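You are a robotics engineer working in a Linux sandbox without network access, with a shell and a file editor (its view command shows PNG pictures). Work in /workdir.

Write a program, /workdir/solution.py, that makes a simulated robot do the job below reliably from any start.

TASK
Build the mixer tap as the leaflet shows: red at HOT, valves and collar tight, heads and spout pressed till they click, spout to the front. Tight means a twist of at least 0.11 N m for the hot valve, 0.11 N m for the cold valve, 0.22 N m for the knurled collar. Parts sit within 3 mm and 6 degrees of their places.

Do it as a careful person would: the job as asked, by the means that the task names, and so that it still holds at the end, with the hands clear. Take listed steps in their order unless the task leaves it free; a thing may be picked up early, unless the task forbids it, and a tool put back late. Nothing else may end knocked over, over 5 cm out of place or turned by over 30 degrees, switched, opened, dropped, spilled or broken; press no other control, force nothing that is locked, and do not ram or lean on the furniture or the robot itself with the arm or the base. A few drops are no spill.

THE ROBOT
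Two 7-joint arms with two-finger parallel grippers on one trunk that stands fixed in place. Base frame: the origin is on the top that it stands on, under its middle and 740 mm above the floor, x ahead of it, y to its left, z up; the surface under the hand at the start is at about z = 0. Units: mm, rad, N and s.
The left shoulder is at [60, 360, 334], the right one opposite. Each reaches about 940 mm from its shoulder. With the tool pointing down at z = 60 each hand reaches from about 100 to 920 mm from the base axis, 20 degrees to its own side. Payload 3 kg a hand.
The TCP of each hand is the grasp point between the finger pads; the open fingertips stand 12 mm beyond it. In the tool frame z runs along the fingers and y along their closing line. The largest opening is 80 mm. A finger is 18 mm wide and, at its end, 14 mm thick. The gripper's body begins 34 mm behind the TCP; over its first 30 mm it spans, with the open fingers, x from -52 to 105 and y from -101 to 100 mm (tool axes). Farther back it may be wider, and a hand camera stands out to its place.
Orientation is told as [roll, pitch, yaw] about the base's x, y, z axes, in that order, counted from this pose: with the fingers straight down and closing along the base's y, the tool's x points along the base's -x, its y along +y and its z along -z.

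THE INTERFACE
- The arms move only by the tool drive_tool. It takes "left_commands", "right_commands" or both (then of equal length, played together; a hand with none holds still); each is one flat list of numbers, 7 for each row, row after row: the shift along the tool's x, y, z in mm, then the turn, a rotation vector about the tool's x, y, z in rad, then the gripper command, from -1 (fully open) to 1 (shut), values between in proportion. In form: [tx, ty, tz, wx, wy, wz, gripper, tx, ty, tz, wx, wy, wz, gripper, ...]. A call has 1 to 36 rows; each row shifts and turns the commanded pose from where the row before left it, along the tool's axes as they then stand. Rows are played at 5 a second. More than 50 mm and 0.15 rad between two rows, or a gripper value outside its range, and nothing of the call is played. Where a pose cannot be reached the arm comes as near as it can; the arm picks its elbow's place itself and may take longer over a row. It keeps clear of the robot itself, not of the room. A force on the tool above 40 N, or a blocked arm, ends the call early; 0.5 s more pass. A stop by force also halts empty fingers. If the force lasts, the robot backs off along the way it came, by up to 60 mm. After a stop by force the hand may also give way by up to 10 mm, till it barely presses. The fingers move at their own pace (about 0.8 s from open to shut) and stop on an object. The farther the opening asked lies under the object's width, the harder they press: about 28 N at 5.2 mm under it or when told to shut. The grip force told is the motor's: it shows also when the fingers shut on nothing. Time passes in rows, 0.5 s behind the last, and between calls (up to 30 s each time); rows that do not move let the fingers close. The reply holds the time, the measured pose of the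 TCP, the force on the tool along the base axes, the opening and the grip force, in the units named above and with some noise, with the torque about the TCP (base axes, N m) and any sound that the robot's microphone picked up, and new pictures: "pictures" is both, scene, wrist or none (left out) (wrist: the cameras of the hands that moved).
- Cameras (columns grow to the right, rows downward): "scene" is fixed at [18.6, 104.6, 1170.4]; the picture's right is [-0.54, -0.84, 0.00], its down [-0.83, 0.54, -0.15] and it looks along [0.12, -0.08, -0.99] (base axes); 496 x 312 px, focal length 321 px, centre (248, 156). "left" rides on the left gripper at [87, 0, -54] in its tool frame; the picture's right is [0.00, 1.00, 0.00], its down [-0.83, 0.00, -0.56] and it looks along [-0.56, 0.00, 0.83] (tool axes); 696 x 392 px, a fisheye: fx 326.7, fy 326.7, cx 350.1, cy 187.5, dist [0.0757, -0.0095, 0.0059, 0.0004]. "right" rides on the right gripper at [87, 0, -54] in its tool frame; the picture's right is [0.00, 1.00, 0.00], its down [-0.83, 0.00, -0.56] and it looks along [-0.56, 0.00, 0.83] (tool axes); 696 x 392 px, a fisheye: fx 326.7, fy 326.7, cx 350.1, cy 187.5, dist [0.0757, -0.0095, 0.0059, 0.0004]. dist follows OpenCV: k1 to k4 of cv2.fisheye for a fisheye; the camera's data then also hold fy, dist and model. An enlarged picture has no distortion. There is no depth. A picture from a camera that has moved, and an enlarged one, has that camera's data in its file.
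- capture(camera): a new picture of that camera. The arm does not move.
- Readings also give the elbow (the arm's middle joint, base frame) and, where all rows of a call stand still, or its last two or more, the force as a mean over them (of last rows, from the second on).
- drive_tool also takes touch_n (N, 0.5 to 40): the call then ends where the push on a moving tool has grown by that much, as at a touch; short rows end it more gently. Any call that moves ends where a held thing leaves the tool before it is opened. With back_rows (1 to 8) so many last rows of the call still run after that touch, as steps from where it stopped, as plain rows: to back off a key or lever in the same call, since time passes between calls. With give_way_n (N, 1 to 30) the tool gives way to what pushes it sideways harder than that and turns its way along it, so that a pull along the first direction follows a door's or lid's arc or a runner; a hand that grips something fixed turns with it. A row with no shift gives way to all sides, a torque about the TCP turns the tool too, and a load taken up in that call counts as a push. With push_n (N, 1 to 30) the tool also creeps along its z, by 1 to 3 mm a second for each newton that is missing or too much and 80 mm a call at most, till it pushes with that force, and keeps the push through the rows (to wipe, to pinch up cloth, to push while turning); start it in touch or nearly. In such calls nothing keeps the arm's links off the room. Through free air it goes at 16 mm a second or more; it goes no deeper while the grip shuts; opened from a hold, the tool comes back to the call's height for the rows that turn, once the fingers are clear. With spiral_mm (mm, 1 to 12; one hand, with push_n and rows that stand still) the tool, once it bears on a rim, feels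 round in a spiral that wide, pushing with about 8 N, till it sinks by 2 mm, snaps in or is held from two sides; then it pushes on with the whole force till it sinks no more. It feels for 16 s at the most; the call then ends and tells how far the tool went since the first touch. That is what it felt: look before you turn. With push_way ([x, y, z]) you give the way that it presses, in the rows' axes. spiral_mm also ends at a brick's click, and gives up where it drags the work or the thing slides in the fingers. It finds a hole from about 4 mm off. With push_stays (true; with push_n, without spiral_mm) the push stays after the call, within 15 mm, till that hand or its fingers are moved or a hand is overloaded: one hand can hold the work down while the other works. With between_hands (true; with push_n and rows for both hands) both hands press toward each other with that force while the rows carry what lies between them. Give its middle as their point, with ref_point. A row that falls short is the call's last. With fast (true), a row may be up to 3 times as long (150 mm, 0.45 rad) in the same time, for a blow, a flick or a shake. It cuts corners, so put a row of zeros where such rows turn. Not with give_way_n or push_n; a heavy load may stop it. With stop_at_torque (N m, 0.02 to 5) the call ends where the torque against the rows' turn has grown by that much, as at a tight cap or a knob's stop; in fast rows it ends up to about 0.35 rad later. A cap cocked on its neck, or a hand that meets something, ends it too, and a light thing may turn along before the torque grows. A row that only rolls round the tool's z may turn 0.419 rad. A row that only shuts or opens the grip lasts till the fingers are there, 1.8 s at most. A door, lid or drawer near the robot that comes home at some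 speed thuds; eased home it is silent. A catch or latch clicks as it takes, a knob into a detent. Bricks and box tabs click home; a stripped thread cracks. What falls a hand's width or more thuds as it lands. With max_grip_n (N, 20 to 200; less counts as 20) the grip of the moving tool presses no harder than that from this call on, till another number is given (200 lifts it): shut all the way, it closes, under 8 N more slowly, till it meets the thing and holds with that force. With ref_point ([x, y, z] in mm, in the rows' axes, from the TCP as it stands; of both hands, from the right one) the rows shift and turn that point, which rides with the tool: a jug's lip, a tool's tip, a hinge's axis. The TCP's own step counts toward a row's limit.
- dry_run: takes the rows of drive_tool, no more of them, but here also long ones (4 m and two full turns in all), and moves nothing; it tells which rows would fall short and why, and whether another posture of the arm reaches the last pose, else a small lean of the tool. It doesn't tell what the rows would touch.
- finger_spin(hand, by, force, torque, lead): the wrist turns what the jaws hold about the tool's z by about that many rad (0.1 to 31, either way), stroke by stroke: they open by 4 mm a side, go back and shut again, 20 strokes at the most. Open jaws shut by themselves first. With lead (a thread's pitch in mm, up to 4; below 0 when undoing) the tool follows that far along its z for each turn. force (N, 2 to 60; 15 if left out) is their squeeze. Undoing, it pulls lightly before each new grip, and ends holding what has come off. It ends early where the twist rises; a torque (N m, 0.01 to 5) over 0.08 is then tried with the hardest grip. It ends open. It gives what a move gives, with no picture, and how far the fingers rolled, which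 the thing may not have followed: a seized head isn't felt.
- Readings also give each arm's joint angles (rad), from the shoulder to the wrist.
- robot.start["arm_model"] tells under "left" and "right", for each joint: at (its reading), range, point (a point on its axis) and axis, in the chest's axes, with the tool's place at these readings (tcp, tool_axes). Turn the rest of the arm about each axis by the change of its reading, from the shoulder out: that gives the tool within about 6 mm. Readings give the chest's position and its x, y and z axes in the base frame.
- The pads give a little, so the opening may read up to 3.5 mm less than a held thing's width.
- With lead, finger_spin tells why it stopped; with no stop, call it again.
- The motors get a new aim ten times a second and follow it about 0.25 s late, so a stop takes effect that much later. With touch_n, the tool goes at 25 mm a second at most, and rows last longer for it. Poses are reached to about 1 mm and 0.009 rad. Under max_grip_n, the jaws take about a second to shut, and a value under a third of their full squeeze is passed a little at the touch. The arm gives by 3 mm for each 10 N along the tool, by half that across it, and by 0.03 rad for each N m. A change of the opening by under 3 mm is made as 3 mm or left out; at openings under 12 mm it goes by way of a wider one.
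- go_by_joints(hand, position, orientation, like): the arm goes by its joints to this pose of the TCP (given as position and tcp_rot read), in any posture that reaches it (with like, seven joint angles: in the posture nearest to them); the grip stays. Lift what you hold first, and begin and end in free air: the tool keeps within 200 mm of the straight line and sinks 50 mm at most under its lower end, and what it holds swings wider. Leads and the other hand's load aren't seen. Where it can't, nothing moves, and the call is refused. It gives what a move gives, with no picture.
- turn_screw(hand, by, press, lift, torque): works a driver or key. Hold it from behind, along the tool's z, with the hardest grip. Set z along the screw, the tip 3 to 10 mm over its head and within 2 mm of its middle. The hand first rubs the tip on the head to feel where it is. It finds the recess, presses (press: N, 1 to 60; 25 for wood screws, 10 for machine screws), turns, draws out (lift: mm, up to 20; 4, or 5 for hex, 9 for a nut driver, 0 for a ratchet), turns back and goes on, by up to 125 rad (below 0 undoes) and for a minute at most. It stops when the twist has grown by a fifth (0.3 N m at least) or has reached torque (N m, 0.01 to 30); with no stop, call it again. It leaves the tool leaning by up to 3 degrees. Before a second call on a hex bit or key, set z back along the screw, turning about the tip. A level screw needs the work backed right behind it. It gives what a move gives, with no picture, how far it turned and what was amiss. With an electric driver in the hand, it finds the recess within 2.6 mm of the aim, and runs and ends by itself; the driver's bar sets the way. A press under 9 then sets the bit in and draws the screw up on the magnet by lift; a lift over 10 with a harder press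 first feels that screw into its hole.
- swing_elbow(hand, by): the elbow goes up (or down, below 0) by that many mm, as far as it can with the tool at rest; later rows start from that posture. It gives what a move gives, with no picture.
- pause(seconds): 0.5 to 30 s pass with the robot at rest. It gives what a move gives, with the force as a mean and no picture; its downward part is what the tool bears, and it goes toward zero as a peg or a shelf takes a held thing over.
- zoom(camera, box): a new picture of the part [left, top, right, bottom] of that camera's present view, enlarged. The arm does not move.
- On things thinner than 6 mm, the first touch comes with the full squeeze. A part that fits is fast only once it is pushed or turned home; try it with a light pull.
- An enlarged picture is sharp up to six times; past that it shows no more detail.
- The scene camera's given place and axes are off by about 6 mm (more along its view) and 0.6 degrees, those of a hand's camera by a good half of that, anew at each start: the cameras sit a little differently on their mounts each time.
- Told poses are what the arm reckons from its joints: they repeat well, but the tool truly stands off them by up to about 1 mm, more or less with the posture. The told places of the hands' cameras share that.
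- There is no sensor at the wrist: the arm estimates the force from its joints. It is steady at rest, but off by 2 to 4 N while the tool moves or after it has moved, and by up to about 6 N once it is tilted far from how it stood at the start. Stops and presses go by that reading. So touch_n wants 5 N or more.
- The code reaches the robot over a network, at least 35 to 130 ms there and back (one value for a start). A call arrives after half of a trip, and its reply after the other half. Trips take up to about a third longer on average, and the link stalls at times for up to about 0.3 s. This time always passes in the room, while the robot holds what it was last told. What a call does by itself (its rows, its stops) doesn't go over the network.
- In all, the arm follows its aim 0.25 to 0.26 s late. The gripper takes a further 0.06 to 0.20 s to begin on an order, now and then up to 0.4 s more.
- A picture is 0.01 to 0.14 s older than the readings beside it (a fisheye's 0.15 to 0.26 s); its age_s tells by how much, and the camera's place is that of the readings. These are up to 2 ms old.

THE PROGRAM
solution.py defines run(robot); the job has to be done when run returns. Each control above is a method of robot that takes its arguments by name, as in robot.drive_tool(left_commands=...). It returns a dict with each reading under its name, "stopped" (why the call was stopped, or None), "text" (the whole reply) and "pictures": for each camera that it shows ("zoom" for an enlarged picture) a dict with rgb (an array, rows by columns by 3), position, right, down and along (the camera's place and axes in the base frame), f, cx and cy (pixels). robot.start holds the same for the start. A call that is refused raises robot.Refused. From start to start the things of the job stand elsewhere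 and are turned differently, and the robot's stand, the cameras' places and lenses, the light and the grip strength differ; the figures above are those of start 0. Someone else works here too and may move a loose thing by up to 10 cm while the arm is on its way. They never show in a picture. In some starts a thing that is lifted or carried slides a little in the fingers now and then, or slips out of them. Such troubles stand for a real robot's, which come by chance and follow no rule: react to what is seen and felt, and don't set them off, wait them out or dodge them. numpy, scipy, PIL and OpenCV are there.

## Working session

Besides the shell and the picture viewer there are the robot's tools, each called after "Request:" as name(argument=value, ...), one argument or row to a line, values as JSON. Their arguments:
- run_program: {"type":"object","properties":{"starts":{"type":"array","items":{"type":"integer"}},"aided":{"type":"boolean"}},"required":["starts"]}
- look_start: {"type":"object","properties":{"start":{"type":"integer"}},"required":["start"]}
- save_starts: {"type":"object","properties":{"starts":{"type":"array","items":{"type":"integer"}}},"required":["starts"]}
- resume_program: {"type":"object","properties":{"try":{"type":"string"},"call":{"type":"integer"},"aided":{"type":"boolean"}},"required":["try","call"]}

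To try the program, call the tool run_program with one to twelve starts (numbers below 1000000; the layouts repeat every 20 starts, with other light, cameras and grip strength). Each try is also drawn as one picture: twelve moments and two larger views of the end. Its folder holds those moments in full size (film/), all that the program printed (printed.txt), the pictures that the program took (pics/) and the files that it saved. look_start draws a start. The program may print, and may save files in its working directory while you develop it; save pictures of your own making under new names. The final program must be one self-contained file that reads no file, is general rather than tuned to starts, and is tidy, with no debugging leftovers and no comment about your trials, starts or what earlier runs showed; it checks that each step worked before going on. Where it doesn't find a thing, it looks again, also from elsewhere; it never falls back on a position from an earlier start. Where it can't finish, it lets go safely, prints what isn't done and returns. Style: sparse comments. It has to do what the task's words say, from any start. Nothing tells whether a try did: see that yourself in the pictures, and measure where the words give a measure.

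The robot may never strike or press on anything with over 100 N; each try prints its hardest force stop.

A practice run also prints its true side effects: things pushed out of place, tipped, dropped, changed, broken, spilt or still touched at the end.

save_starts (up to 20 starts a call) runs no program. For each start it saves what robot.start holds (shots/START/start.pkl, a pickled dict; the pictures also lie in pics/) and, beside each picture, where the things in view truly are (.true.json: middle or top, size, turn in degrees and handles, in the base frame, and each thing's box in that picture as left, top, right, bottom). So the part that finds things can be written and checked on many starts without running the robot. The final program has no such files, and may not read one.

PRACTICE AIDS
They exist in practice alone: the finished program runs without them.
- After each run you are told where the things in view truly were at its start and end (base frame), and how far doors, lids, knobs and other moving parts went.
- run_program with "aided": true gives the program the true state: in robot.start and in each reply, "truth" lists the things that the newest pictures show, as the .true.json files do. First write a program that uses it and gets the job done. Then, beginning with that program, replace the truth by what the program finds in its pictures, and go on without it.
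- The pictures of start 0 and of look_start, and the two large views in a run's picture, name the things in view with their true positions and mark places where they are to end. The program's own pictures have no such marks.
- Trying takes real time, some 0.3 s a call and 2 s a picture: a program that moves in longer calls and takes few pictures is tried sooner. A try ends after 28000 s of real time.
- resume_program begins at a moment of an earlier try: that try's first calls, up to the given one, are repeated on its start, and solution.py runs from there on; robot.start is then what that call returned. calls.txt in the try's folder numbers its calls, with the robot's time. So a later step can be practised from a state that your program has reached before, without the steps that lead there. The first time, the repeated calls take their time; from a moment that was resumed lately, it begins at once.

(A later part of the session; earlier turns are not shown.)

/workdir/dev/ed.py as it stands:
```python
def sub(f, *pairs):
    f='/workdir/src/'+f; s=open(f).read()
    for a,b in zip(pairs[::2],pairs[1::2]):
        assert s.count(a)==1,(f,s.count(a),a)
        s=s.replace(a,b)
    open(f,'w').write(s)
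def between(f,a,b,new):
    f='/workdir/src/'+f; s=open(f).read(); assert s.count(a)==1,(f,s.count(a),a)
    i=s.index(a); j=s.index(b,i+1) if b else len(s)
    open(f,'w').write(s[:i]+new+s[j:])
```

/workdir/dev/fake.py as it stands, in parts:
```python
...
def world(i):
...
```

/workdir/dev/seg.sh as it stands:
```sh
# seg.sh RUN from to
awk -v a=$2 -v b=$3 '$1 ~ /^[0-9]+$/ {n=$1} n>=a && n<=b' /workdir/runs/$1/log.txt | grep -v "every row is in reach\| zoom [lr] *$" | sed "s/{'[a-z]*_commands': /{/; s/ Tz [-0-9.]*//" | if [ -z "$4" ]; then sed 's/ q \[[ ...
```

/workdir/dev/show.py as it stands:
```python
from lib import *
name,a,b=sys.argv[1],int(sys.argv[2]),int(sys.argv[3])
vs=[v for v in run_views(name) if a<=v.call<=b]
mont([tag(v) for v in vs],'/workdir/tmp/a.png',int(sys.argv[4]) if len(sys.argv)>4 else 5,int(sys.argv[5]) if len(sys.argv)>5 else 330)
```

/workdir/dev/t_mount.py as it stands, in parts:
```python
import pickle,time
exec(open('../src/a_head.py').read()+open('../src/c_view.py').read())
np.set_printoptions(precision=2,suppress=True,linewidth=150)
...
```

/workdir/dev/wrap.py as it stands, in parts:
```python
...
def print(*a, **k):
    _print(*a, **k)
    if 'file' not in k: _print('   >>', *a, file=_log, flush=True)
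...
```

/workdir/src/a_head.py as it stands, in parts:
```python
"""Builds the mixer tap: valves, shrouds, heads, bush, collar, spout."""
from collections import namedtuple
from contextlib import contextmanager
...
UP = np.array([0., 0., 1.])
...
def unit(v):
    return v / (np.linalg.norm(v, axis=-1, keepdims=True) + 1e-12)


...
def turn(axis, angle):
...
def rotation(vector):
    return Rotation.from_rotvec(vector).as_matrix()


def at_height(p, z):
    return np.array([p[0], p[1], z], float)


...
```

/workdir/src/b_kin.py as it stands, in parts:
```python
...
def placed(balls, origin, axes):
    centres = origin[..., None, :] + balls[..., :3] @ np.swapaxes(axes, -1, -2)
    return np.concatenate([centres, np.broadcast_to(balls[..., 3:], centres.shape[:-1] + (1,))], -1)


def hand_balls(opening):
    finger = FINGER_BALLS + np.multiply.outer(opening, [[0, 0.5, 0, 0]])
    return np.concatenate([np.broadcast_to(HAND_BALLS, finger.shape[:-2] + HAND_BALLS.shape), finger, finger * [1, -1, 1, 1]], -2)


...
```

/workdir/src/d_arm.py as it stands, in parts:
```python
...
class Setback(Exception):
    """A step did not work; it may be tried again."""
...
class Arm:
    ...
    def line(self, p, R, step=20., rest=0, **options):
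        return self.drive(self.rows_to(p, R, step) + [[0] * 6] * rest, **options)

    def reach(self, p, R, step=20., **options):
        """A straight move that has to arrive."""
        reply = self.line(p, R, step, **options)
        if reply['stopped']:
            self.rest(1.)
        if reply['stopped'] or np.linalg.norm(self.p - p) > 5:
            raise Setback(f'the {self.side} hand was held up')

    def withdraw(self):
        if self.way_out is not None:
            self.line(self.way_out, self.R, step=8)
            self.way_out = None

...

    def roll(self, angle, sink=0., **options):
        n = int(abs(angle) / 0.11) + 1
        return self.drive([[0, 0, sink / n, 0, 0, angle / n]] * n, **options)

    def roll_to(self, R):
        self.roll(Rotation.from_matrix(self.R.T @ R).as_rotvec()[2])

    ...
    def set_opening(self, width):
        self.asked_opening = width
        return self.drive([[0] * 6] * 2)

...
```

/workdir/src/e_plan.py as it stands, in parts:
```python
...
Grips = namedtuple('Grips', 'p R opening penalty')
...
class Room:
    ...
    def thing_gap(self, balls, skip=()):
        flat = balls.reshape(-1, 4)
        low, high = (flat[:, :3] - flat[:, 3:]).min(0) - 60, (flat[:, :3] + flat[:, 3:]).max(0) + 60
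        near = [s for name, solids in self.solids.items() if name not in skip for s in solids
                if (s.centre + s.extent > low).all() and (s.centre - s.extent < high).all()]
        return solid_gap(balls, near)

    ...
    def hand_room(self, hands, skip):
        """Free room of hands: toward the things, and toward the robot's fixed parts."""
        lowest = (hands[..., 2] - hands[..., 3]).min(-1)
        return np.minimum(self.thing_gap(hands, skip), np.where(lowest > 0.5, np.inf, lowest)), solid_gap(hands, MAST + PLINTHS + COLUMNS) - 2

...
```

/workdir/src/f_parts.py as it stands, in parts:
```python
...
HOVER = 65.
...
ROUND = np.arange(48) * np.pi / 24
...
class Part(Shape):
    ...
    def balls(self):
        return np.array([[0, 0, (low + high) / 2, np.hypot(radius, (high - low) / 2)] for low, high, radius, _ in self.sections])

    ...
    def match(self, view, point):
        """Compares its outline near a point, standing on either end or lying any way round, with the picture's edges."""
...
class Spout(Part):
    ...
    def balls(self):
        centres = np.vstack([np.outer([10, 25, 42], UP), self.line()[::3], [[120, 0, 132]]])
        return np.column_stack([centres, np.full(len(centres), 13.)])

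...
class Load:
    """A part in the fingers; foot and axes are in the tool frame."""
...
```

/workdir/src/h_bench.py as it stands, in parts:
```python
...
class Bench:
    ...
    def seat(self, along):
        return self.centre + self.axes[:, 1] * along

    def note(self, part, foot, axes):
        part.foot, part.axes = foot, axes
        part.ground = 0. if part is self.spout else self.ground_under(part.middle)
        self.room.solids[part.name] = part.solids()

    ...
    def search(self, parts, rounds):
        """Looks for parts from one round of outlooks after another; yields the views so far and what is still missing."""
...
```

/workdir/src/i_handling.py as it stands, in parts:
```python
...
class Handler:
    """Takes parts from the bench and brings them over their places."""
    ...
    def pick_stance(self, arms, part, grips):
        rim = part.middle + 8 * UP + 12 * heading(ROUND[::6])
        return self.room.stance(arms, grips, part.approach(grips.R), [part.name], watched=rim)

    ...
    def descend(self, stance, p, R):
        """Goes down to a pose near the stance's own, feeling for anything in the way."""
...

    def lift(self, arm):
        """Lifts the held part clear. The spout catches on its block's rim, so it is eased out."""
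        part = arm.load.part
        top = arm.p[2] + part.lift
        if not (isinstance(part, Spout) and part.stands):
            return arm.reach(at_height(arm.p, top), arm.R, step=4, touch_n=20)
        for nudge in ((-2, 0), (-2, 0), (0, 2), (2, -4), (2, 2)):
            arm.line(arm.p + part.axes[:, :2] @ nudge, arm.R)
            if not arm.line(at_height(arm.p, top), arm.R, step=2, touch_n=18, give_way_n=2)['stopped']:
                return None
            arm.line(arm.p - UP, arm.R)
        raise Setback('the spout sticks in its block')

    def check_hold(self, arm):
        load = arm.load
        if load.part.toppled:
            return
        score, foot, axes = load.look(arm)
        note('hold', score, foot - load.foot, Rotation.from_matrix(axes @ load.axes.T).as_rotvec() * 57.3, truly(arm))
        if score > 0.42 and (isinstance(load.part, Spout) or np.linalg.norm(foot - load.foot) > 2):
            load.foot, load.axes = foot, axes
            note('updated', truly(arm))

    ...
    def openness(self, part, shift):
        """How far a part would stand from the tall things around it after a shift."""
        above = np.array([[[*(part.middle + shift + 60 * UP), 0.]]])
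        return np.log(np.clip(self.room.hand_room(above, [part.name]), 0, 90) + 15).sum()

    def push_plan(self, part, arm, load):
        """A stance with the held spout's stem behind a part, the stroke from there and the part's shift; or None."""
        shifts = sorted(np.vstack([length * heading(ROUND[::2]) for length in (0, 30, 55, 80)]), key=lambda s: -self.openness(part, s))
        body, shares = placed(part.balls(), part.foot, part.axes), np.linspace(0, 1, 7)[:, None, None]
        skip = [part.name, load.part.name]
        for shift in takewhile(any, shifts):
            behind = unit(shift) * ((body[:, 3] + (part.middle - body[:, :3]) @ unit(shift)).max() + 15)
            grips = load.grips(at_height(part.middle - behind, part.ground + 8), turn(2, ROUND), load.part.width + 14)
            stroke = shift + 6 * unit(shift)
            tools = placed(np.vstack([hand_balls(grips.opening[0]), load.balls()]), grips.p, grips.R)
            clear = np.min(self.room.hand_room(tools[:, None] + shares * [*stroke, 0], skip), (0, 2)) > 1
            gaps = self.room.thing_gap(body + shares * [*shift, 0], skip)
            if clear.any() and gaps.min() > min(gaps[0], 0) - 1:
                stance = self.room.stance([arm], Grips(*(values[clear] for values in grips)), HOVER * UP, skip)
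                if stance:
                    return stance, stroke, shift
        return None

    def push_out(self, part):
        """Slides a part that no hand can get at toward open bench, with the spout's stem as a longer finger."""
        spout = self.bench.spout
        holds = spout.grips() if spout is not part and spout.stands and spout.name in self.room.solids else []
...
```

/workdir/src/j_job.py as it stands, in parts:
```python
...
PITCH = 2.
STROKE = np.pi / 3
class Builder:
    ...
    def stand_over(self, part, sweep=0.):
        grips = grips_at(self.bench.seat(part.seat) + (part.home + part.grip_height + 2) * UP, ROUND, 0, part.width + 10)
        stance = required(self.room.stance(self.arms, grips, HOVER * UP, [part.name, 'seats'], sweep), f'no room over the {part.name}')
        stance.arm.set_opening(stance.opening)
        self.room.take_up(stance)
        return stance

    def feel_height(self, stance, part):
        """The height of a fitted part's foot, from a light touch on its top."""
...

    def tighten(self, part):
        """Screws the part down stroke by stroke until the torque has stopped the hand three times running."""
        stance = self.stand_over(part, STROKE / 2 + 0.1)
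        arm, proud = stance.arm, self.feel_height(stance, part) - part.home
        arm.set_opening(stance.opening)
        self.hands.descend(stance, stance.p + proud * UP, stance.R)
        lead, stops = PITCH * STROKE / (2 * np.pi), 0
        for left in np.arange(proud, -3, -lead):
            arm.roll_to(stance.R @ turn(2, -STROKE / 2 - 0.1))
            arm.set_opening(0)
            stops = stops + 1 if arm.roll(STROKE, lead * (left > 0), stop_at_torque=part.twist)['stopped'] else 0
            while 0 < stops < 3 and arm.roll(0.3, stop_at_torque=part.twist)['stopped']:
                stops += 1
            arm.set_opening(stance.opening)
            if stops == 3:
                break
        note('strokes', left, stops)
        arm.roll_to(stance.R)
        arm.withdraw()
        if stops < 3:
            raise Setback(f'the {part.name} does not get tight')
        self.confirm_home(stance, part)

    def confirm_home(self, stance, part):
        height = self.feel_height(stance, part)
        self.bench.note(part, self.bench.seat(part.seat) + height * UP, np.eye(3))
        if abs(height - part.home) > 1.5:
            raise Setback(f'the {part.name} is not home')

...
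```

```bash
cd /workdir && n=$(awk '$1 ~ /^[0-9]+$/ {n=$1} /===== collar/{print n; exit}' runs/041_start8/log.txt); W=200 sh dev/seg.sh 041_start8 $n 760 | grep -v "jump<travel\|settle" | head -60
```

```text
625 set_opening<back_off drive l  900.5 [275.6, -199.0, 185.5] [0.0, -0.004, -0.658] F [0.5, 0.6, -0.4] w 14.0
   # ===== collar None
626 set_opening<come_over<take drive r  915.4 [392.1, -360.4, 739.1] [-0.103, -0.099, 0.805] F [-0.5, 2.1, 3.2] w 44.0
632 picture<view_of<look_closely captu r 
   # look spout 0.94 [ 380.2  -450.03    3.  ] [ 0.7 -4.1  0. ] [-1.   -0.01 -0.03] [-0.03  0.    1.  ]
   # look spout 0.93 [ 380.1 -450.     3. ] [-0.1   0.03  0.  ] [-1.   -0.01 -0.03] [-0.03  0.    1.  ]
633 line<reach<descend drive r  924.6 [420.3, -351.6, 195.5] [-0.04, 0.688, 1.033] F [-1.9, -0.3, 2.4] w 44.0
635 line<descend<take drive r {24, 'touch_n': 10} 930.0 [375.6, -448.6, 149.1] [-0.04, 0.688, 1.033] F [-1.4, 0.8, 0.9] w 44.0
638 set_opening<take<push_out drive r  932.8 [375.6, -449.4, 148.8] [-0.032, 0.686, 1.039] F [-1.0, 1.1, 2.1] w 21.9
639 line<lift<take drive r  933.6 [377.0, -449.2, 149.0] [-0.023, 0.69, 1.044] F [-3.1, 0.8, 2.5] w 21.9
640 line<lift<take drive r {30, 'touch_n': 18, 'give_way_n': 2} 940.3 [373.9, -448.8, 208.3] [-0.164, 0.669, 0.988] F [1.5, 0.3, -2.4] w 21.9
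641 line<withdraw<take drive r  943.6 [420.9, -353.0, 207.8] [-0.164, 0.669, 0.988] F [-1.0, 3.4, 0.8] w 21.9
643 picture<view_of<look captu r 
   # hold 0.87 [-0.54  0.55 -1.08] [-0.35 -0.71 -0.04] TRUE off [ 0.2 -1.3 -1.1] tilt 7 vs 7
   # updated TRUE off [-0.1 -1.4 -0.9] tilt 7 vs 7
   # SETBACK no room behind the collar
646 picture<view_of<look captu r 
   # hold 0.84 [-0.5  -0.17  0.3 ] [0.09 0.06 0.03] TRUE off [ 0.5 -2.  -1.6] tilt 3 vs 3
   # updated TRUE off [ 1.  -1.9 -1.9] tilt 3 vs 3
647 line<reach<descend drive r  955.7 [420.4, -352.0, 196.1] [-0.037, 0.696, 1.042] F [-0.3, 0.7, -1.7] w 21.9
649 line<descend<lower drive r {22, 'touch_n': 10} 960.7 [375.9, -449.5, 208.9] [-0.044, 0.7, 1.03] F [-0.8, 0.7, -2.5] w 21.9
650 line<lower<put_back drive r {32, 'touch_n': 6} 964.4 [375.2, -449.6, 180.9] [-0.042, 0.7, 1.031] F [-0.8, 0.3, -3.1] w 21.9 stopped in row 16 (right hand): the force on the tool changed by as much
651 push_down<lower<put_back drive r {10, 'push_n': 10, 'push_way': [-0.64, 0.03, 0.76], 'spiral_mm': 4} 984.6 [377.6, -449.9, 148.1] [-0.03, 0.701, 1.042] F [-4.0, 2.4, 9.0] w 21.9 the right tool wen
652 set_opening<let_go<put_back drive r  986.1 [377.3, -450.0, 148.2] [-0.03, 0.7, 1.042] F [-1.7, 1.7, 1.2] w 37.8
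653 line<withdraw<let_go drive r  988.3 [401.7, -400.9, 168.7] [-0.042, 0.702, 1.051] F [1.4, 1.6, 0.0] w 37.8
   # ===== collar None
654 set_opening<come_over<take drive r  1002.6 [401.7, -401.1, 168.6] [-0.042, 0.702, 1.051] F [1.3, 1.6, 0.0] w 44.0
657 picture<view_of<look_closely captu r 
   # look spout 0.74 [ 379.92 -449.96    2.19] [-0.66  0.7   0.  ] [-1.   -0.02 -0.03] [-0.03 -0.01  1.  ]
658 line<reach<descend drive r  1006.2 [426.0, -355.3, 194.5] [-0.028, 0.67, 1.056] F [-0.8, 1.3, 0.5] w 44.0
660 line<descend<take drive r {24, 'touch_n': 10} 1011.6 [374.4, -452.4, 149.6] [-0.028, 0.67, 1.056] F [-0.4, 2.0, 1.7] w 44.0
663 set_opening<take<push_out drive r  1014.3 [374.7, -451.7, 148.4] [-0.027, 0.672, 1.056] F [-2.2, 1.5, 1.8] w 21.9
664 line<lift<take drive r  1015.0 [376.2, -452.0, 148.4] [-0.016, 0.674, 1.063] F [-3.3, 1.7, 2.1] w 21.9
665 line<lift<take drive r {30, 'touch_n': 18, 'give_way_n': 2} 1021.6 [373.2, -451.7, 208.4] [-0.009, 0.571, 1.021] F [-1.0, 0.2, -1.4] w 21.9
666 line<withdraw<take drive r  1024.9 [424.9, -356.3, 208.7] [-0.009, 0.573, 1.023] F [-1.3, -0.1, -2.3] w 21.9
668 picture<view_of<look captu r 
   # hold 0.78 [2.6  0.07 0.18] [ 5.47  0.45 -6.7 ] TRUE off [ 8.3 -6.9  2.6] tilt 7 vs 7
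   # updated TRUE off [ 0.4 -1.6 -1.6] tilt 7 vs 7
   # SETBACK no room behind the collar
671 picture<view_of<look captu r 
   # hold 0.88 [-0.27 -0.08 -0.03] [ 0.15 -0.13  0.01] TRUE off [-0.5 -1.6 -1.4] tilt 1 vs 1
   # updated TRUE off [-0.4 -1.7 -1.8] tilt 1 vs 1
672 line<reach<descend drive r  1037.6 [427.2, -355.6, 192.2] [-0.025, 0.664, 0.904] F [-0.4, 1.3, -2.5] w 21.9
674 line<descend<lower drive r {22, 'touch_n': 10} 1042.6 [375.9, -450.4, 206.8] [-0.024, 0.663, 0.906] F [0.6, 0.1, -0.2] w 21.9
679 line<lower<put_back drive r {32, 'touch_n': 6} 1052.7 [376.9, -451.1, 148.7] [-0.019, 0.665, 0.909] F [-2.2, 1.2, -3.8] w 21.9 stopped in row 32 (right hand): the force on the tool changed by as m
680 set_opening<let_go<put_back drive r  1053.9 [376.9, -451.1, 148.7] [-0.019, 0.665, 0.909] F [-1.3, 0.6, -1.3] w 37.8
681 line<withdraw<let_go drive r  1056.0 [407.6, -408.4, 172.6] [-0.019, 0.665, 0.909] F [-1.9, 0.0, 0.4] w 37.8
   # ===== collar None
682 set_opening<come_over<take drive r  1070.9 [407.8, -408.4, 172.4] [-0.019, 0.665, 0.909] F [-2.1, 0.5, 0.7] w 44.0
686 picture<view_of<look_closely captu r 
   # look spout 0.91 [ 380.6  -449.8     3.82] [0.07 0.12 0.  ] [-1.   -0.02 -0.03] [-0.03 -0.02  1.  ]
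687 line<reach<descend drive r  1076.8 [424.4, -357.1, 196.7] [-0.028, 0.677, 1.061] F [-1.6, 0.4, 0.6] w 44.0
689 line<descend<take drive r {24, 'touch_n': 10} 1082.2 [376.5, -452.3, 149.2] [-0.017, 0.667, 1.059] F [-2.0, 0.5, 1.7] w 44.0
691 set_opening<take<push_out drive r  1084.3 [376.3, -452.0, 149.2] [-0.028, 0.668, 1.061] F [-2.7, 1.1, 2.0] w 21.9
692 line<lift<take drive r  1085.0 [377.4, -451.9, 149.0] [-0.02, 0.672, 1.067] F [-4.4, 0.8, 1.8] w 21.9
693 line<lift<take drive r {31, 'touch_n': 18, 'give_way_n': 2} 1091.8 [375.5, -451.6, 208.7] [-0.033, 0.691, 1.033] F [0.1, -0.5, -2.2] w 21.9
694 line<withdraw<take drive r  1095.1 [424.6, -357.3, 209.1] [-0.028, 0.688, 1.037] F [-0.9, 0.5, -0.6] w 21.9
696 picture<view_of<look captu r 
   # hold 0.88 [-0.49  0.01  0.51] [-0.55 -0.52  0.43] TRUE off [-0.1 -1.4 -1.4] tilt 2 vs 1
   # updated TRUE off [ 0.2 -1.5 -2.3] tilt 2 vs 1
```

```bash
cd /workdir && W=230 sh dev/seg.sh 041_start8 697 760 | grep -v "jump<travel\|settle\|picture<\|updated\|set_opening" | grep -i "push\|====\|SETBACK\|short" | cut -c1-230; cd dev; cat t_rec.py; python show.py 041_start8 0 0 >/dev/null 2>&1; ls ../runs/041_start8/film | head -20
```

```text
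703 in_reach<descend<push_out dry_r r  right hand would fall short: row 1, 2 (row 1: the arm would meet the robot's body; short by 8.0 mm and 0.0 rad; another posture of the arm reaches the last pose)
   # SETBACK the right arm falls short
   # ===== collar None
   # push collar -2.35 [-7.76 28.98  0.  ]
738 line<descend<push_out drive r {14, 'touch_n': 10} 1194.0 [195.5, -370.6, 152.4] [0.009, 0.716, -0.365] F [0.0, -1.0, -2.2] w 21.9
739 line<push_out<fetch drive r {9, 'touch_n': 10} 1196.4 [187.8, -338.5, 153.2] [0.005, 0.721, -0.37] F [-1.1, -0.6, -2.9] w 21.9
740 line<withdraw<push_out drive r  1198.7 [188.6, -342.7, 212.0] [0.005, 0.721, -0.37] F [1.0, -0.4, -0.9] w 21.9 right hand out of reach, approached as far as the arm can: row 9 (row 9: the arm would meet the robot's body; short
   # ===== collar None
   # SETBACK no hand can get at the collar
   # ===== collar None
   # SETBACK no hand can get at the collar
   # ===== collar None
   # SETBACK no hand can get at the collar
   # ===== collar None
   # SETBACK no hand can get at the collar
   # ===== collar None
   # SETBACK no hand can get at the collar
   # ===== collar None
   # SETBACK no hand can get at the collar
from fake import *
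import time,builtins
import lib; lib.note=lambda *a:None
def state(run,call):
    i=int(run.split('start')[1])%20; room,b,parts=world(i)
    st=pickle.load(open(f'/workdir/runs/{run}/state_{call}.pkl','rb'))
    return room,b,parts,st
def setup(i):
    room,b,parts=world(i); V=[without_hand(v) for v in survey_data(i)[0][:6]]
    b.bare=blur(abs(agreed(V,greyness,0,1)),15)<0.2
    return room,b,parts
class Dry(Handler):
    def take(s,part,pick): s.log.append('take'); return True
    def move_out(s,part,pick):
        load=Load(part,pick.p,pick.R); st=s.spare_place(pick.arm,load); s.log.append('%s%.1f>%s'%(pick.arm.side[0],pick.merit,st and '%.1f(%d,%d)'%(st.merit,*st.p[:2])))
        if st: s.bench.note(part,*part.settled(st.p+st.R@load.foot,st.R@load.axes))
        else: s.room.failed.append(pick)
    def push_out(self,part):
        spout = self.bench.spout
        holds = spout.grips() if spout is not part and spout.stands and spout.name in self.room.solids else []
        picks = filter(None, (self.pick_stance([arm], spout, grips) for grips in holds for arm in self.arms))
        plans = [(pick, self.push_plan(part, pick.arm, Load(spout, pick.p, pick.R))) for pick in picks]
        plans = [(pick.merit + push[0].merit + 5 * self.openness(part, push[2]), pick,push) for pick, push in plans if push]
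        _,pick,(st,_,shift)=best_fit(required(plans or None,''))
        self.log.append('push %s%.1f %.1f(%d,%d)'%(st.arm.side[0],pick.merit,st.merit,*shift[:2])); self.bench.note(part,part.foot+shift,part.axes)
def natural(i):
    room,b,parts=setup(i); H=Dry(room,b)
    if not parts[0].stands: parts[:2]=parts[1::-1]
    for part in parts:
        H.log=[]; t=time.time(); spot=part.middle
        try: H.fetch(part)
        except Setback as e: H.log.append('FAIL')
        if H.log!=['take']: print(i,part.name,spot[:2].round(),*H.log,'%ds'%(time.time()-t),flush=True)
        b.note(part,b.seat(part.seat)+part.home*UP,turn(2,np.pi))
if sys.argv[1:2]==['n']:
    for i in sys.argv[2:]: natural(int(i))
elif __name__=='__main__':
  for i in map(int,sys.argv[1:]):
    room,b,parts=setup(i); H=Dry(room,b); rng=np.random.default_rng(i)
    for part in parts:
        if part.name not in ('cold valve','shroud 2','cold tap head'):
            while 1:
                tilt=np.pi/2 if isinstance(part,(Valve,Spout)) or rng.random()<.6 else np.pi
                axes=turn(2,rng.uniform(0,7))@(turn(0,rng.choice([-1,1])*np.pi/2) if isinstance(part,Spout) else turn(1,tilt))
                spot=at_height(part.foot+(b.seat(part.seat)-part.foot)*rng.uniform(0,.7)+rng.normal(0,60,3),0); foot=part.foot_at(spot,axes)
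                B=placed(part.balls(),foot,axes)
                if room.thing_gap(B,[part.name])>-3 and solid_gap(B,PLINTHS+MAST)>-15: break
            b.note(part,foot,axes); H.log=[]; t=time.time()
            try: H.fetch(part)
            except Setback as e: H.log.append('FAIL')
            print(i,part.name,spot[:2].round(),'%.1f'%tilt,*H.log,'%ds'%(time.time()-t),flush=True)
        b.note(part,b.seat(part.seat)+part.home*UP,turn(2,np.pi))
00_0s.png
01_34s.png
02_78s.png
03_120s.png
04_196s.png
05_277s.png
06_432s.png
07_601s.png
08_741s.png
09_871s.png
10_1095s.png
11_1261s.png
```

View /workdir/runs/041_start8/film/11_1261s.png

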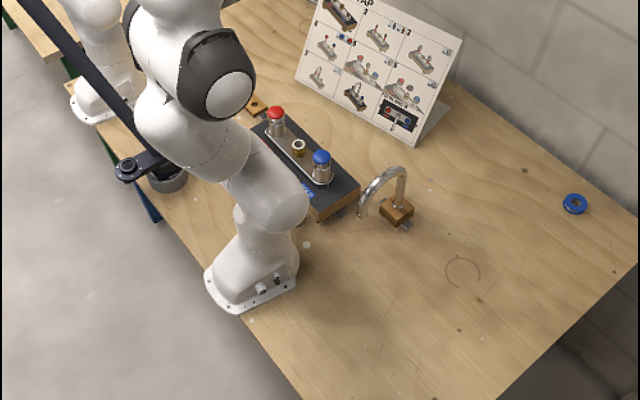

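```bash
cd /workdir && cat dev/fake.py; sed -n '/^HAND_BALLS/,/^def hand_balls/p' src/b_kin.py; sed -n '/^def arm_balls/,/^class Solid/p' src/b_kin.py
```

```text
from lib import *
class FakeRobot:
    Refused=RuntimeError
    def __init__(s,i): s.start=pickle.load(open(f'/workdir/shots/{i}/start.pkl','rb'))
def world(i):
    robot=FakeRobot(i); rd=dict(robot.start); arms={s:Arm(robot,s,rd) for s in OTHER}
    for s in OTHER: rd[s+'_joint angles']=PARKED[0]
    room=Room(arms); V,Z,T=survey_data(i)
    T0=json.load(open(f'/workdir/shots/{i}/pics/000_scene.true.json'))['things']
    lf=[x for x in T0 if x['name']=='leaflet'][0]; la=np.radians(lf['yaw']+90); le=at_height(lf['centre'],0)-96.5*heading(la)
    sp=[x for x in T if 'swan' in x['name']][0]['centre']; tap=np.array([sp[0]-42,sp[1]+250,0.])
    parts=[Valve('hot valve',HOT,'red'),Valve('cold valve',COLD,'blue'),Shroud('shroud 1',HOT),Shroud('shroud 2',COLD),Head('hot tap head',HOT,'red'),Head('cold tap head',COLD,'blue'),Bush('spout bush',0),Collar('knurled collar',0),Spout('spout',0)]
    b=Bench(room,parts); b.set_fittings((tap,0.),(tap+[40,290,0],0.),(tap+[103,-250,0],0.),(le,la))
    sh=[x for x in T if x['name']=='valve shroud']
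    for p in parts[:-1]:
        x=sh.pop() if isinstance(p,Shroud) else [x for x in T if x['name']==p.name][0]
        if x['tilt']>45:
            fits=[p.identify(v,v.project(np.array(x['centre']))) for v in Z if v.thing['name']==p.name]
            _,f,a=max(fits,key=lambda f:f[0]); b.note(p,at_height(x['centre'],11.3)-29*a[:,2],a)
        else: b.note(p,at_height(x['centre'],x['foot_top_z'][0]),np.eye(3))
    b.note(parts[-1],tap+[103,-250,3],turn(2,np.pi))
    return room,b,parts
HAND_BALLS = np.array(
    [[0, y, -54, 21] for y in range(-82, 83, 20)] + [[0, y, -86, 26] for y in (-78, -52, 52, 78)]
    + [[0, y, -86, 33] for y in (-20, 20)] + [[x, y, -42, 9] for x in (-11, 11) for y in (-93, 93)]
    + [[0, 0, -137, 47], [0, 68, -125, 27], [0, -68, -125, 27], [0, 92, -112, 16], [0, -92, -112, 16],
       [-36, 0, -68, 22], [-43, -8, -51, 13], [-43, 8, -51, 13], [58, 0, -82, 14], [93, 0, -64, 21]], float)
FINGER_BALLS = np.array([[x, 7, z, 7] for x in (-3.5, 3.5) for z in (5.5, -2)] + [[0, 15, -13, 11], [0, 20, -27, 12]])


def forward(side, q):
    """Origins and axes of the links, the TCP and the tool's axes, for any stack of postures."""
    q = np.asarray(q, float) * JOINT_SIGN[side]
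    axes = [turn(2, q[..., 0])]
    for joint in range(1, 7):
        axes.append(axes[-1] @ turn(2 - joint % 2, q[..., joint]))
    elbow = SHOULDER[side] + axes[2] @ UPPER_ARM
    wrist = elbow + axes[3] @ FOREARM
    origins = [SHOULDER[side] + 0 * elbow] * 3 + [elbow, wrist, wrist]
    return origins, axes[:6], wrist + axes[5] @ WRIST_TO_TCP, axes[6]


def postures(side, p, R):
    """The postures within the joints' ranges that reach a pose, up to four for each angle of the last joint."""
    q7 = np.linspace(*JOINT_RANGE[6], 80) * JOINT_SIGN[side][6]
    R6 = R @ turn(2, -q7)
    back = SHOULDER[side] - (p - R6 @ WRIST_TO_TCP)
    a, b = np.linalg.norm(UPPER_ARM), np.linalg.norm(FOREARM)
    found = []
    with np.errstate(invalid='ignore'):
        q4 = np.arccos(UPPER_ARM @ FOREARM / (a * b)) + np.arccos(((back ** 2).sum(1) - a * a - b * b) / (2 * a * b))
        u = -(turn(1, -q4) @ UPPER_ARM + FOREARM)
        v = np.einsum('nji,nj->ni', R6, back)
        lean = np.arcsin(-v[:, 1] / u[:, 0])
        for q5 in (lean, wrap(np.pi - lean)):
            q6 = wrap(np.arctan2(u[:, 0] * np.cos(q5), u[:, 2]) - np.arctan2(v[:, 0], v[:, 2]), 1.3)
            R3 = R6 @ turn(1, -q6) @ turn(2, -q5) @ turn(1, -q4)
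            for s in (1, -1):
                found.append(np.stack([np.arctan2(s * R3[:, 1, 2], s * R3[:, 0, 2]), s * np.arccos(R3[:, 2, 2]),
                                       np.arctan2(s * R3[:, 2, 1], -s * R3[:, 2, 0]), q4, q5, q6, q7], 1))
        q = np.vstack(found) * JOINT_SIGN[side]
        return q[joint_margin(q) > 0]


def joint_margin(q):
    return np.minimum(q - JOINT_RANGE[:, 0], JOINT_RANGE[:, 1] - q).min(-1)


def placed(balls, origin, axes):
    centres = origin[..., None, :] + balls[..., :3] @ np.swapaxes(axes, -1, -2)
    return np.concatenate([centres, np.broadcast_to(balls[..., 3:], centres.shape[:-1] + (1,))], -1)


def hand_balls(opening):
def arm_balls(side, q, tool):
    """Balls of the foot, of each link and of the tool."""
    origins, axes, p, R = forward(side, q)
    mirror = [1, JOINT_SIGN[side][0], 1, 1]
    links = [placed(balls * mirror, *frame) for balls, *frame in zip(LINK_BALLS, origins, axes)]
    return [placed(FOOT_BALLS, origins[0], np.eye(3)), *links, placed(tool, p, R)]


def ball_gap(a, b):
    square = ((a[..., :3] ** 2).sum(-1)[..., :, None] + (b[..., :3] ** 2).sum(-1)[..., None, :]
              - 2 * a[..., :3] @ np.swapaxes(b[..., :3], -1, -2))
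    return (np.sqrt(abs(square)) - a[..., :, None, 3] - b[..., None, :, 3]).min((-1, -2))


class Solid:
```

```bash
cd /workdir/dev && python - <<'E'
from ed import *
between('i_handling.py',"        for shift in takewhile(any, shifts):","    def push_out(self",'''        for shift in takewhile(any, shifts):
            gaps = self.room.thing_gap(body + shares * [*shift, 0], skip)
            if gaps.min() < min(gaps[0], 0) - 1:
                continue
            behind = unit(shift) * ((body[:, 3] + (part.middle - body[:, :3]) @ unit(shift)).max() + 17)
            stroke, leans = shift + 8 * unit(shift), self.room.random.uniform(-0.3, 0.3, (10 * len(ROUND), 3)) * [1, 1, 0]
            grips = load.grips(at_height(part.middle - behind, part.ground + 8), rotation(leans) @ turn(2, ROUND.repeat(10)),
                               load.part.width + 14, np.linalg.norm(leans, axis=1))
            tools = placed(np.vstack([hand_balls(grips.opening[0]), load.balls()]), grips.p, grips.R)
            clear = np.min(self.room.hand_room(tools[:, None] + shares * [*stroke, 0], skip), (0, 2)) > 1
            stance = clear.any() and self.room.stance([arm], Grips(*(values[clear] for values in grips)), HOVER * UP, skip)
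            if stance:
                return stance, stroke, shift
        return None

''')
E
cat > t_push.py <<'E'
from fake import *
import time
rng=np.random.default_rng(0)
for spot in ((185,-334),(177,-309)):
  for rep in range(2):
    room,b,parts=world(8); H=Handler(room,b); room.random=np.random.default_rng(rep)
    for part in parts[:7]: b.note(part,b.seat(part.seat)+part.home*UP,np.eye(3))
    col,sp=parts[7:]; b.note(col,at_height(spot+rng.normal(0,1,2),0),np.eye(3)); t=time.time(); out=[]
    for k,g in enumerate(sp.grips()):
        for arm in H.arms:
            pick=H.pick_stance([arm],sp,g)
            if pick:
                L=Load(sp,pick.p,pick.R); sw=rotation(rng.normal(0,.03,3)); L.foot=sw@L.foot; L.axes=sw@L.axes
                r=H.push_plan(col,arm,L); out.append('%s%d %.1f '%(arm.side[0],k,pick.merit)+('-' if not r else '%.1f(%d,%d)o%.2f'%(r[0].merit,*r[2][:2],H.openness(col,r[2])-H.openness(col,0*UP))))
    print(spot,'%ds'%(time.time()-t),' | '.join(out))
E
python t_push.py
```

```text
(185, -334) 16s l0 -0.8 -2.1(0,-55)o0.27 | r0 -0.2 -1.6(0,-80)o0.77 | r1 -0.1 -1.8(-20,77)o0.77 | r2 -0.5 -1.5(0,-80)o0.77 | r3 -0.5 -1.5(-14,53)o0.47 | r4 -1.0 -1.7(0,80)o0.65
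(185, -334) 11s l0 -0.8 -2.5(-20,77)o0.78 | r0 -0.2 -3.0(-20,77)o0.78 | r1 -0.1 -1.7(-20,77)o0.78 | r2 -0.5 -1.8(-20,77)o0.78 | r3 -0.5 -1.6(0,-80)o0.73 | r4 -1.0 -0.8(0,55)o0.44
(177, -309) 11s l0 -0.8 -1.5(-20,77)o0.96 | r0 -0.2 -2.6(-20,77)o0.96 | r1 -0.1 -2.3(-20,77)o0.96 | r2 -0.5 -2.2(-20,77)o0.96 | r3 -0.5 -1.6(-20,77)o0.96 | r4 -1.0 -0.8(0,55)o0.58
(177, -309) 8s l0 -0.8 -1.6(-20,77)o0.95 | r0 -0.2 -2.1(-20,77)o0.95 | r1 -0.1 -2.2(-20,77)o0.95 | r2 -0.5 -2.5(-20,77)o0.95 | r3 -0.5 -1.5(-20,77)o0.95 | r4 -1.0 -2.4(-20,77)o0.95
```

```bash
cd /workdir && grep -h "felt .* valve\|strokes" runs/041_start3/log.txt runs/041_start15/log.txt | head -20 | tr '\n' ' '; echo; W=170 sh dev/seg.sh 041_start3 127 160 | grep -v "jump<travel\|settle" | head -34; grep -h "strokes" runs/0{39,40,41}*/log.txt | awk '{printf "%s ", $3}'
```

```text
   # felt hot valve 89.7    # strokes -2.97 0    # felt hot valve 84.0    # strokes -0.67 3    # felt hot valve 84.3    # felt cold valve 89.6    # strokes -0.73 3    # felt cold valve 84.2    # strokes -0.1 3    # felt hot valve 89.9    # strokes -0.1 3    # felt hot valve 84.6    # felt cold valve 89.8    # strokes -2.87 1    # felt cold valve 84.2    # strokes 0.2 3    # felt cold valve 84.5    # strokes 0.3 3 
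129 set_opening<take<fetch drive l  124.4 [315.1, 517.6, 36.5] [0.004, 0.599, -0.129] F [-1.7, 1.0, -1.8] w 23.7
130 line<reach<lift drive l {5, 'touch_n': 20} 126.0 [315.2, 517.7, 53.6] [0.004, 0.599, -0.129] F [-0.9, 0.3, -4.0] w 23.7
131 line<withdraw<take drive l  128.0 [333.9, 514.6, 98.3] [0.004, 0.599, -0.129] F [-1.5, 0.2, -2.3] w 23.7
   # hold 0.62 [ 0.54 -0.03  0.22] [ 0.49 -0.65 -0.07] TRUE off [ 0.4  0.3 -0.2] tilt 0 vs 0
   # hold 0.57 [0.12 0.07 0.59] [ 0.17 -0.42 -0.08] TRUE off [ 0.5 -0.2  0.4] tilt 0 vs 0
   # aim 0.46 [274.76 290.46   0.  ] [0.29 0.35 0.  ]
139 line<reach<descend drive l  135.7 [274.5, 290.1, 182.7] [-0.002, 0.599, -0.394] F [0.8, 0.4, -1.9] w 23.7
141 line<descend<lower drive l {9, 'touch_n': 10} 138.1 [273.5, 290.6, 140.2] [0.007, 0.597, -0.381] F [-2.5, -1.2, -0.3] w 23.7
143 line<lower<insert drive l {10, 'touch_n': 6} 141.7 [274.6, 290.1, 122.4] [-0.002, 0.602, -0.395] F [-1.5, -0.6, -1.6] w 23.3 stopped in row 10 (left hand): the force 
   # short [ 0.42 -0.13 -0.1 ]
144 set_opening<let_go<insert drive l  142.8 [274.5, 290.1, 122.3] [-0.002, 0.602, -0.395] F [-1.6, -0.5, -1.7] w 39.2
145 line<withdraw<let_go drive l  145.0 [274.0, 290.8, 182.6] [-0.002, 0.6, -0.394] F [-0.4, -0.6, -4.0] w 39.2
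146 set_opening<stand_over<tighten drive r  147.5 [391.8, -360.0, 738.7] [-0.107, -0.1, 0.803] F [0.0, -0.6, -0.4] w 34.0
152 set_opening<feel_height<tighten drive r  157.9 [274.7, 289.8, 182.9] [-0.002, -0.002, 2.747] F [1.1, -0.8, 1.7] w 0.0
153 line<reach<descend drive r  158.7 [273.8, 290.2, 183.0] [0.0, -0.002, 2.747] F [0.5, -0.7, 0.3] w 0.0
155 line<descend<feel_height drive r {1, 'touch_n': 10} 159.5 [274.6, 290.1, 182.5] [0.002, 0.005, 2.754] F [0.6, -0.9, -0.7] w 0.0
156 line<feel_height<tighten drive r {17, 'touch_n': 7} 163.2 [274.8, 290.5, 159.7] [0.002, 0.003, 2.752] F [-1.4, -1.3, 0.5] w 0.0 stopped in row 15 (right hand): the fo
157 line<withdraw<feel_height drive r  164.3 [274.8, 289.2, 182.8] [0.002, 0.003, 2.752] F [0.9, 0.8, -2.2] w 0.0
   # felt hot valve 89.7
158 set_opening<tighten drive r  165.7 [274.7, 289.4, 182.9] [-0.002, -0.002, 2.747] F [1.4, -2.6, 0.1] w 34.0
159 line<reach<descend drive r  166.5 [274.6, 290.7, 188.1] [0.0, -0.002, 2.747] F [0.8, -1.9, -1.9] w 34.0
-1.1 -2.2 -0.57 -0.43 0.0 0.4 -0.13 -0.87 -0.57 -0.3 -0.5 -0.23 -0.5 -0.1 0.2 0.03 0.0 0.1 -0.3 -0.43 -0.13 0.63 0.0 0.6 0.0 -0.2 0.0 -0.87 -0.33 -0.37 -0.63 0.33 0.1 0.17 0.2 0.83 -0.43 0.07 0.17 -1.13 -0.67 0.83 0.43 0.13 0.0 -0.1 -2.87 0.2 0.3 -2.97 -0.67 -0.73 -0.1 0.17 0.2 0.5 -0.43 0.37 -0.13 -0.33 -0.87 -0.53 -1.33 -0.23 
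```

```bash
cd /workdir && python - <<'E'
import re
for run,a,b in (('041_start3',160,310),('041_start15',325,470)):
    out=[]
    for l in open(f'runs/{run}/log.txt'):
        m=re.match(r'(\d+) roll<tighten.*?\] \[.*?\] F \[(.*?)\] Tz (\S+) w (\S+)',l)
        if m and a<=int(m[1])<=b:
            z=re.search(r'\d \[[-\d.]+, [-\d.]+, ([-\d.]+)\]',l)[1]
            out.append(f"z{z} T{m[3]} w{m[4]}{'*' if 'stopped' in l else ''}")
    print(run,' | '.join(out))
E
```

```text
041_start3 z123.4 T0.0 w20.7 | z123.0 T0.11 w20.7 | z123.5 T-0.05 w20.7 | z122.8 T-0.03 w20.7 | z123.0 T-0.06 w20.7 | z123.3 T0.07 w20.7 | z123.3 T0.07 w20.7 | z123.1 T0.03 w20.7 | z123.5 T-0.04 w20.7 | z123.1 T0.06 w20.7 | z123.0 T0.06 w20.7 | z123.4 T-0.03 w20.7 | z123.2 T-0.07 w20.7 | z122.9 T-0.03 w20.7 | z123.0 T-0.01 w20.7 | z123.1 T-0.05 w20.7 | z123.2 T-0.15 w20.7 | z123.6 T0.17 w20.7* | z123.6 T0.14 w21.1* | z123.5 T0.19 w22.9 | z123.4 T0.52 w21.1 | z123.8 T0.02 w21.5* | z123.7 T0.14 w23.3 | z123.4 T0.52 w21.1 | z123.5 T0.18 w21.8* | z123.8 T0.22 w23.3 | z123.5 T0.16 w20.7* | z123.4 T0.32 w22.9 | z123.0 T0.47 w21.1 | z123.5 T0.32 w21.5* | z123.5 T0.22 w23.3 | z123.3 T0.53 w21.1 | z123.2 T0.46 w21.1 | z117.5 T0.19 w21.8* | z117.5 T0.33 w23.7 | z117.3 T0.05 w21.8* | z117.6 T0.32 w23.7 | z116.9 T0.02 w21.8*
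041_start15 z122.6 T-0.01 w20.9 | z123.5 T-0.02 w20.7 | z123.1 T-0.02 w20.7 | z123.0 T-0.06 w20.7 | z123.2 T-0.05 w20.7 | z122.6 T-0.06 w20.7 | z122.6 T-0.08 w20.7 | z122.9 T-0.05 w20.7 | z122.5 T-0.11 w20.7 | z122.5 T0.05 w20.6 | z122.4 T0.05 w20.6 | z122.5 T-0.13 w20.6 | z122.8 T-0.07 w20.6 | z122.9 T0.04 w20.6 | z123.0 T-0.02 w20.6 | z123.0 T-0.03 w20.6 | z122.6 T-0.07 w20.6 | z123.3 T0.24 w20.9* | z123.4 T0.19 w23.1 | z123.1 T0.32 w21.8 | z123.5 T0.17 w20.7* | z123.5 T0.24 w23.0 | z123.3 T0.21 w20.9* | z123.3 T0.24 w23.0 | z122.9 T0.34 w21.6 | z123.1 T0.25 w20.7* | z123.2 T0.35 w23.0 | z122.8 T0.37 w21.8 | z123.1 T0.19 w20.7* | z123.1 T0.27 w21.2* | z123.1 T0.22 w23.1 | z122.9 T0.36 w21.6 | z123.1 T0.28 w20.7* | z123.2 T0.22 w23.0 | z117.7 T0.04 w20.9* | z117.7 T0.22 w21.1* | z117.6 T0.27 w21.4*
```

```bash
cd /workdir && python - <<'E'
import re,glob,collections
C=collections.Counter(); Z=[]
for f in sorted(glob.glob('runs/0[34]*/log.txt')):
    s='';z=[]
    for l in open(f):
        if re.match(r'\d+ roll<tighten',l):
            s+='*' if 'stopped' in l else '.'; z.append(float(re.search(r'\d \[[-\d.]+, [-\d.]+, ([-\d.]+)\]',l)[1])); w=float(re.search(r' w (\S+)',l)[1])
        if '# strokes' in l and s: C[('collar ' if w>30 else 'valve ')+s.lstrip('.')]+=1; Z.append(round(z[0]-z[-1])); s='';z=[]
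print(C); print(collections.Counter(Z))
E
```

```text
Counter({'valve **.*': 22, 'valve ***': 18, 'valve *.*.*': 12, 'collar ***': 12, 'valve **': 11, 'valve *.**': 6, 'collar *.**': 5, 'collar **': 4, 'collar **.*': 4, 'valve *.*..**.*': 2, 'collar *.*.*': 2, 'valve *...*.': 1, 'valve *.*.': 1, 'valve *....*.': 1, 'valve *......**': 1, 'valve *......*.': 1, 'valve *........**.*': 1, 'valve *....*..**.*': 1, 'valve *..*.*..*.*.*': 1, 'valve *................*..*..*.*.*': 1, 'collar *..***': 1, 'collar **..***': 1, 'valve *........*.**': 1, 'valve *..*.*.*': 1, 'valve *..*.*..*..**..*.': 1, 'valve **..*..*.*..*...': 1, 'valve *..........**.*': 1})
Counter({0: 85, -1: 18, 1: 8, 2: 2, -2: 1})
```

```bash
cd /workdir/dev && python - <<'E'
from ed import *
between('j_job.py',"    def tighten(self, part):","    def confirm_home(self",'''    def tighten(self, part):
        """Screws the part down stroke by stroke until the torque has stopped the hand three times close together."""
        stance = self.stand_over(part, STROKE / 2 + 0.1)
        arm, height, stops = stance.arm, self.feel_height(stance, part), deque(maxlen=4)
        arm.set_opening(stance.opening)
        self.hands.descend(stance, stance.p + max(height + 1 - part.rest, 0) * UP, stance.R)
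        for _ in np.arange(part.home - 4, height, PITCH * STROKE / (2 * np.pi)):
            arm.roll_to(stance.R @ turn(2, -STROKE / 2 - 0.1))
            arm.set_opening(0)
            stops.append(0)
            while sum(stops) < 3 and arm.roll(0.3 if stops[-1] else STROKE, stop_at_torque=part.twist)['stopped']:
                stops[-1] += 1
            arm.set_opening(stance.opening)
            if sum(stops) == 3:
                break
        note('strokes', list(stops))
        arm.roll_to(stance.R)
        arm.withdraw()
        if sum(stops) < 3:
            raise Setback(f'the {part.name} does not get tight')
        self.confirm_home(stance, part)

''')
sub('a_head.py',"import namedtuple","import deque, namedtuple")
sub('d_arm.py',"def roll(self, angle, sink=0., **options):","def roll(self, angle, **options):","[[0, 0, sink / n, 0, 0, angle / n]]","[[0, 0, 0, 0, 0, angle / n]]")
between('i_handling.py',"    def lift(self, arm):","    def check_hold(self",'''    def lift(self, arm):
        part = arm.load.part
        top = arm.p[2] + part.lift
        if isinstance(part, Spout) and part.stands:
            self.ease_out(arm, arm.p[2] + 40)
        arm.reach(at_height(arm.p, top), arm.R, step=4, touch_n=20)

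    @staticmethod
    def ease_out(arm, top):
        """The spout catches on its block's rim, so it is drawn out with a yielding hand."""
        for nudge in ((-2, 0), (-2, 0), (0, 2), (2, -4), (2, 2)):
            arm.line(arm.p + arm.load.part.axes[:, :2] @ nudge, arm.R)
            if not arm.line(at_height(arm.p, top), arm.R, step=2, touch_n=18, give_way_n=2)['stopped']:
                return
            arm.line(arm.p - UP, arm.R)
        raise Setback('the spout sticks in its block')

''')
E
cd ..; W=200 sh dev/seg.sh 041_start15 226 262 | grep "#"; W=260 sh dev/seg.sh 041_start3 690 699 q;  W=200 sh dev/seg.sh 041_start4 440 540 | grep "#\|thud\|left the"
```

```text
   # ===== cold valve None
   # move_out cold valve -1.44
   # look cold valve 0.86 [321.57 314.65  11.3 ] [0.08 0.13 0.  ] [ 0. -0. -1.] [ 0.4  -0.92  0.  ]
   # hold 0.69 [ 1.72  0.79 -2.12] [ 4.03 -4.66 -0.05] TRUE off [-1.  -0.4  0.6] tilt 98 vs 90
   # updated TRUE off [-1.6 -0.2  0.7] tilt 98 vs 95
   # SETBACK no free spot for the cold valve
   # SETBACK the cold valve cannot be brought to its seat
   # hold 0.71 [-0.02  0.08 -0.08] [-0.02  0.01  0.01] TRUE off [-1.6 -0.2  0.7] tilt 98 vs 95
   # ===== cold valve None
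   # move_out cold valve -1.35
   # look collar 0.83 [107.95 -17.54   0.  ] [0.66 0.43 0.  ] [1. 0. 0.] [0. 0. 1.]
691 line<reach<descend drive r  1039.9 [112.4, -26.0, 83.8] [-0.002, -0.297, 2.089] F [1.6, -0.7, 1.9] w 57.0 q [-0.38  0.72  1.25  2.83 -1.67  0.39  0.32]
693 line<descend<take drive r {3, 'touch_n': 10} 1041.1 [112.2, -24.7, 71.7] [0.002, -0.304, 2.098] F [0.7, -0.5, 2.3] w 57.0 q [-0.33  0.76  1.18  2.8  -1.75  0.39  0.35]
694 line<descend<take drive r {3, 'touch_n': 10} 1042.3 [111.9, -23.2, 62.2] [0.0, -0.297, 2.091] F [2.6, -1.2, 1.6] w 57.0 q [-0.29  0.78  1.14  2.79 -1.79  0.42  0.4 ]
695 line<descend<take drive r {3, 'touch_n': 10} 1043.5 [110.0, -22.0, 51.3] [0.0, -0.306, 2.098] F [1.5, 0.1, 1.0] w 57.0 q [-0.26  0.83  1.09  2.76 -1.86  0.43  0.42]
696 line<descend<take drive r {3, 'touch_n': 10} 1044.7 [109.8, -20.3, 40.3] [0.0, -0.296, 2.089] F [2.0, -1.0, 2.5] w 57.0 q [-0.22  0.86  1.06  2.74 -1.9   0.45  0.46]
697 line<descend<take drive r {3, 'touch_n': 10} 1045.8 [108.1, -19.1, 30.3] [0.0, -0.297, 2.1] F [1.0, 0.9, 0.5] w 57.0 q [-0.19  0.9   1.02  2.72 -1.94  0.47  0.48]
698 line<descend<take drive r {3, 'touch_n': 10} 1047.0 [108.6, -18.0, 18.5] [0.002, -0.305, 2.089] F [2.2, -0.6, -0.2] w 57.0 q [-0.17  0.94  0.98  2.7  -2.    0.48  0.51]
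   # SETBACK the right arm swings too near to something
699 line<withdraw<back_off drive r  1049.4 [112.8, -25.9, 83.0] [0.002, -0.305, 2.089] F [2.5, 1.0, -0.7] w 57.0 q [-0.37  0.71  1.23  2.83 -1.68  0.36  0.32]
   # ===== collar -2.62
   # hold 0.8 [-0.25 -0.53  0.04] [0.29 0.8  0.15] TRUE off [ 0.5  0.2 -0.7] tilt 0 vs 0
446 jump<travel<take_up go_by r  720.2 [359.3, 150.9, 222.2] [-0.124, -0.379, 1.162] F [0.1, 1.9, 0.0] w 0.0 heard: thud stopped (right hand): the held thing left the tool; the commanded pose is now t
   # SETBACK the hot head slipped out of the fingers
   # seen [392. 134.  15.] 0.71 [402.16 135.97  32.  ] [ 0.  0. -1.] [0.71, 0.45, 0.53]
   # seen [396. 130.  15.] 0.74 [401.36 135.21  32.  ] [ 0.  0. -1.] [0.74, 0.0, 0.52]
   # ===== hot head -0.5
   # move_out hot head -0.5
   # look hot head 0.8 [400.87 135.84  32.  ] [-0.49  0.63  0.  ] [-1.  0. -0.] [ 0.  0. -1.]
   # ===== hot head -0.35
   # move_out hot head -0.35
   # look hot head 0.73 [ 503.96 -300.09   21.  ] [9.77 3.74 0.4 ] [-0. -0. -1.] [-0.97 -0.26  0.  ]
   # look hot head 0.93 [ 504.87 -299.85   21.  ] [0.91 0.24 0.  ] [-0. -0. -1.] [-0.97 -0.26  0.  ]
   # SETBACK the hot head has moved
   # ===== hot head -0.4
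   # move_out hot head -0.4
   # look hot head 0.86 [ 500.82 -301.38   21.  ] [-4.05 -1.53  0.  ] [-0. -0. -1.] [-0.97 -0.26  0.  ]
   # look hot head 0.87 [ 501.19 -301.27   21.  ] [0.38 0.1  0.  ] [-0. -0. -1.] [-0.97 -0.26  0.  ]
522 line<withdraw<take drive l  837.6 [453.6, -314.7, 81.0] [0.011, 0.855, -2.876] F [1.5, 2.7, -3.6] w 12.2 stopped in row 7 (left hand): the held thing left the tool; the commanded pose is now the m
   # SETBACK the hot head slipped out of the fingers
   # seen [ 456. -294.   15.] 0.83 [ 471.49 -287.46   21.  ] [-0.97 -0.26  0.  ] [0.62, 0.62, 0.63]
   # ===== hot head -0.28
   # move_out hot head -0.28
```

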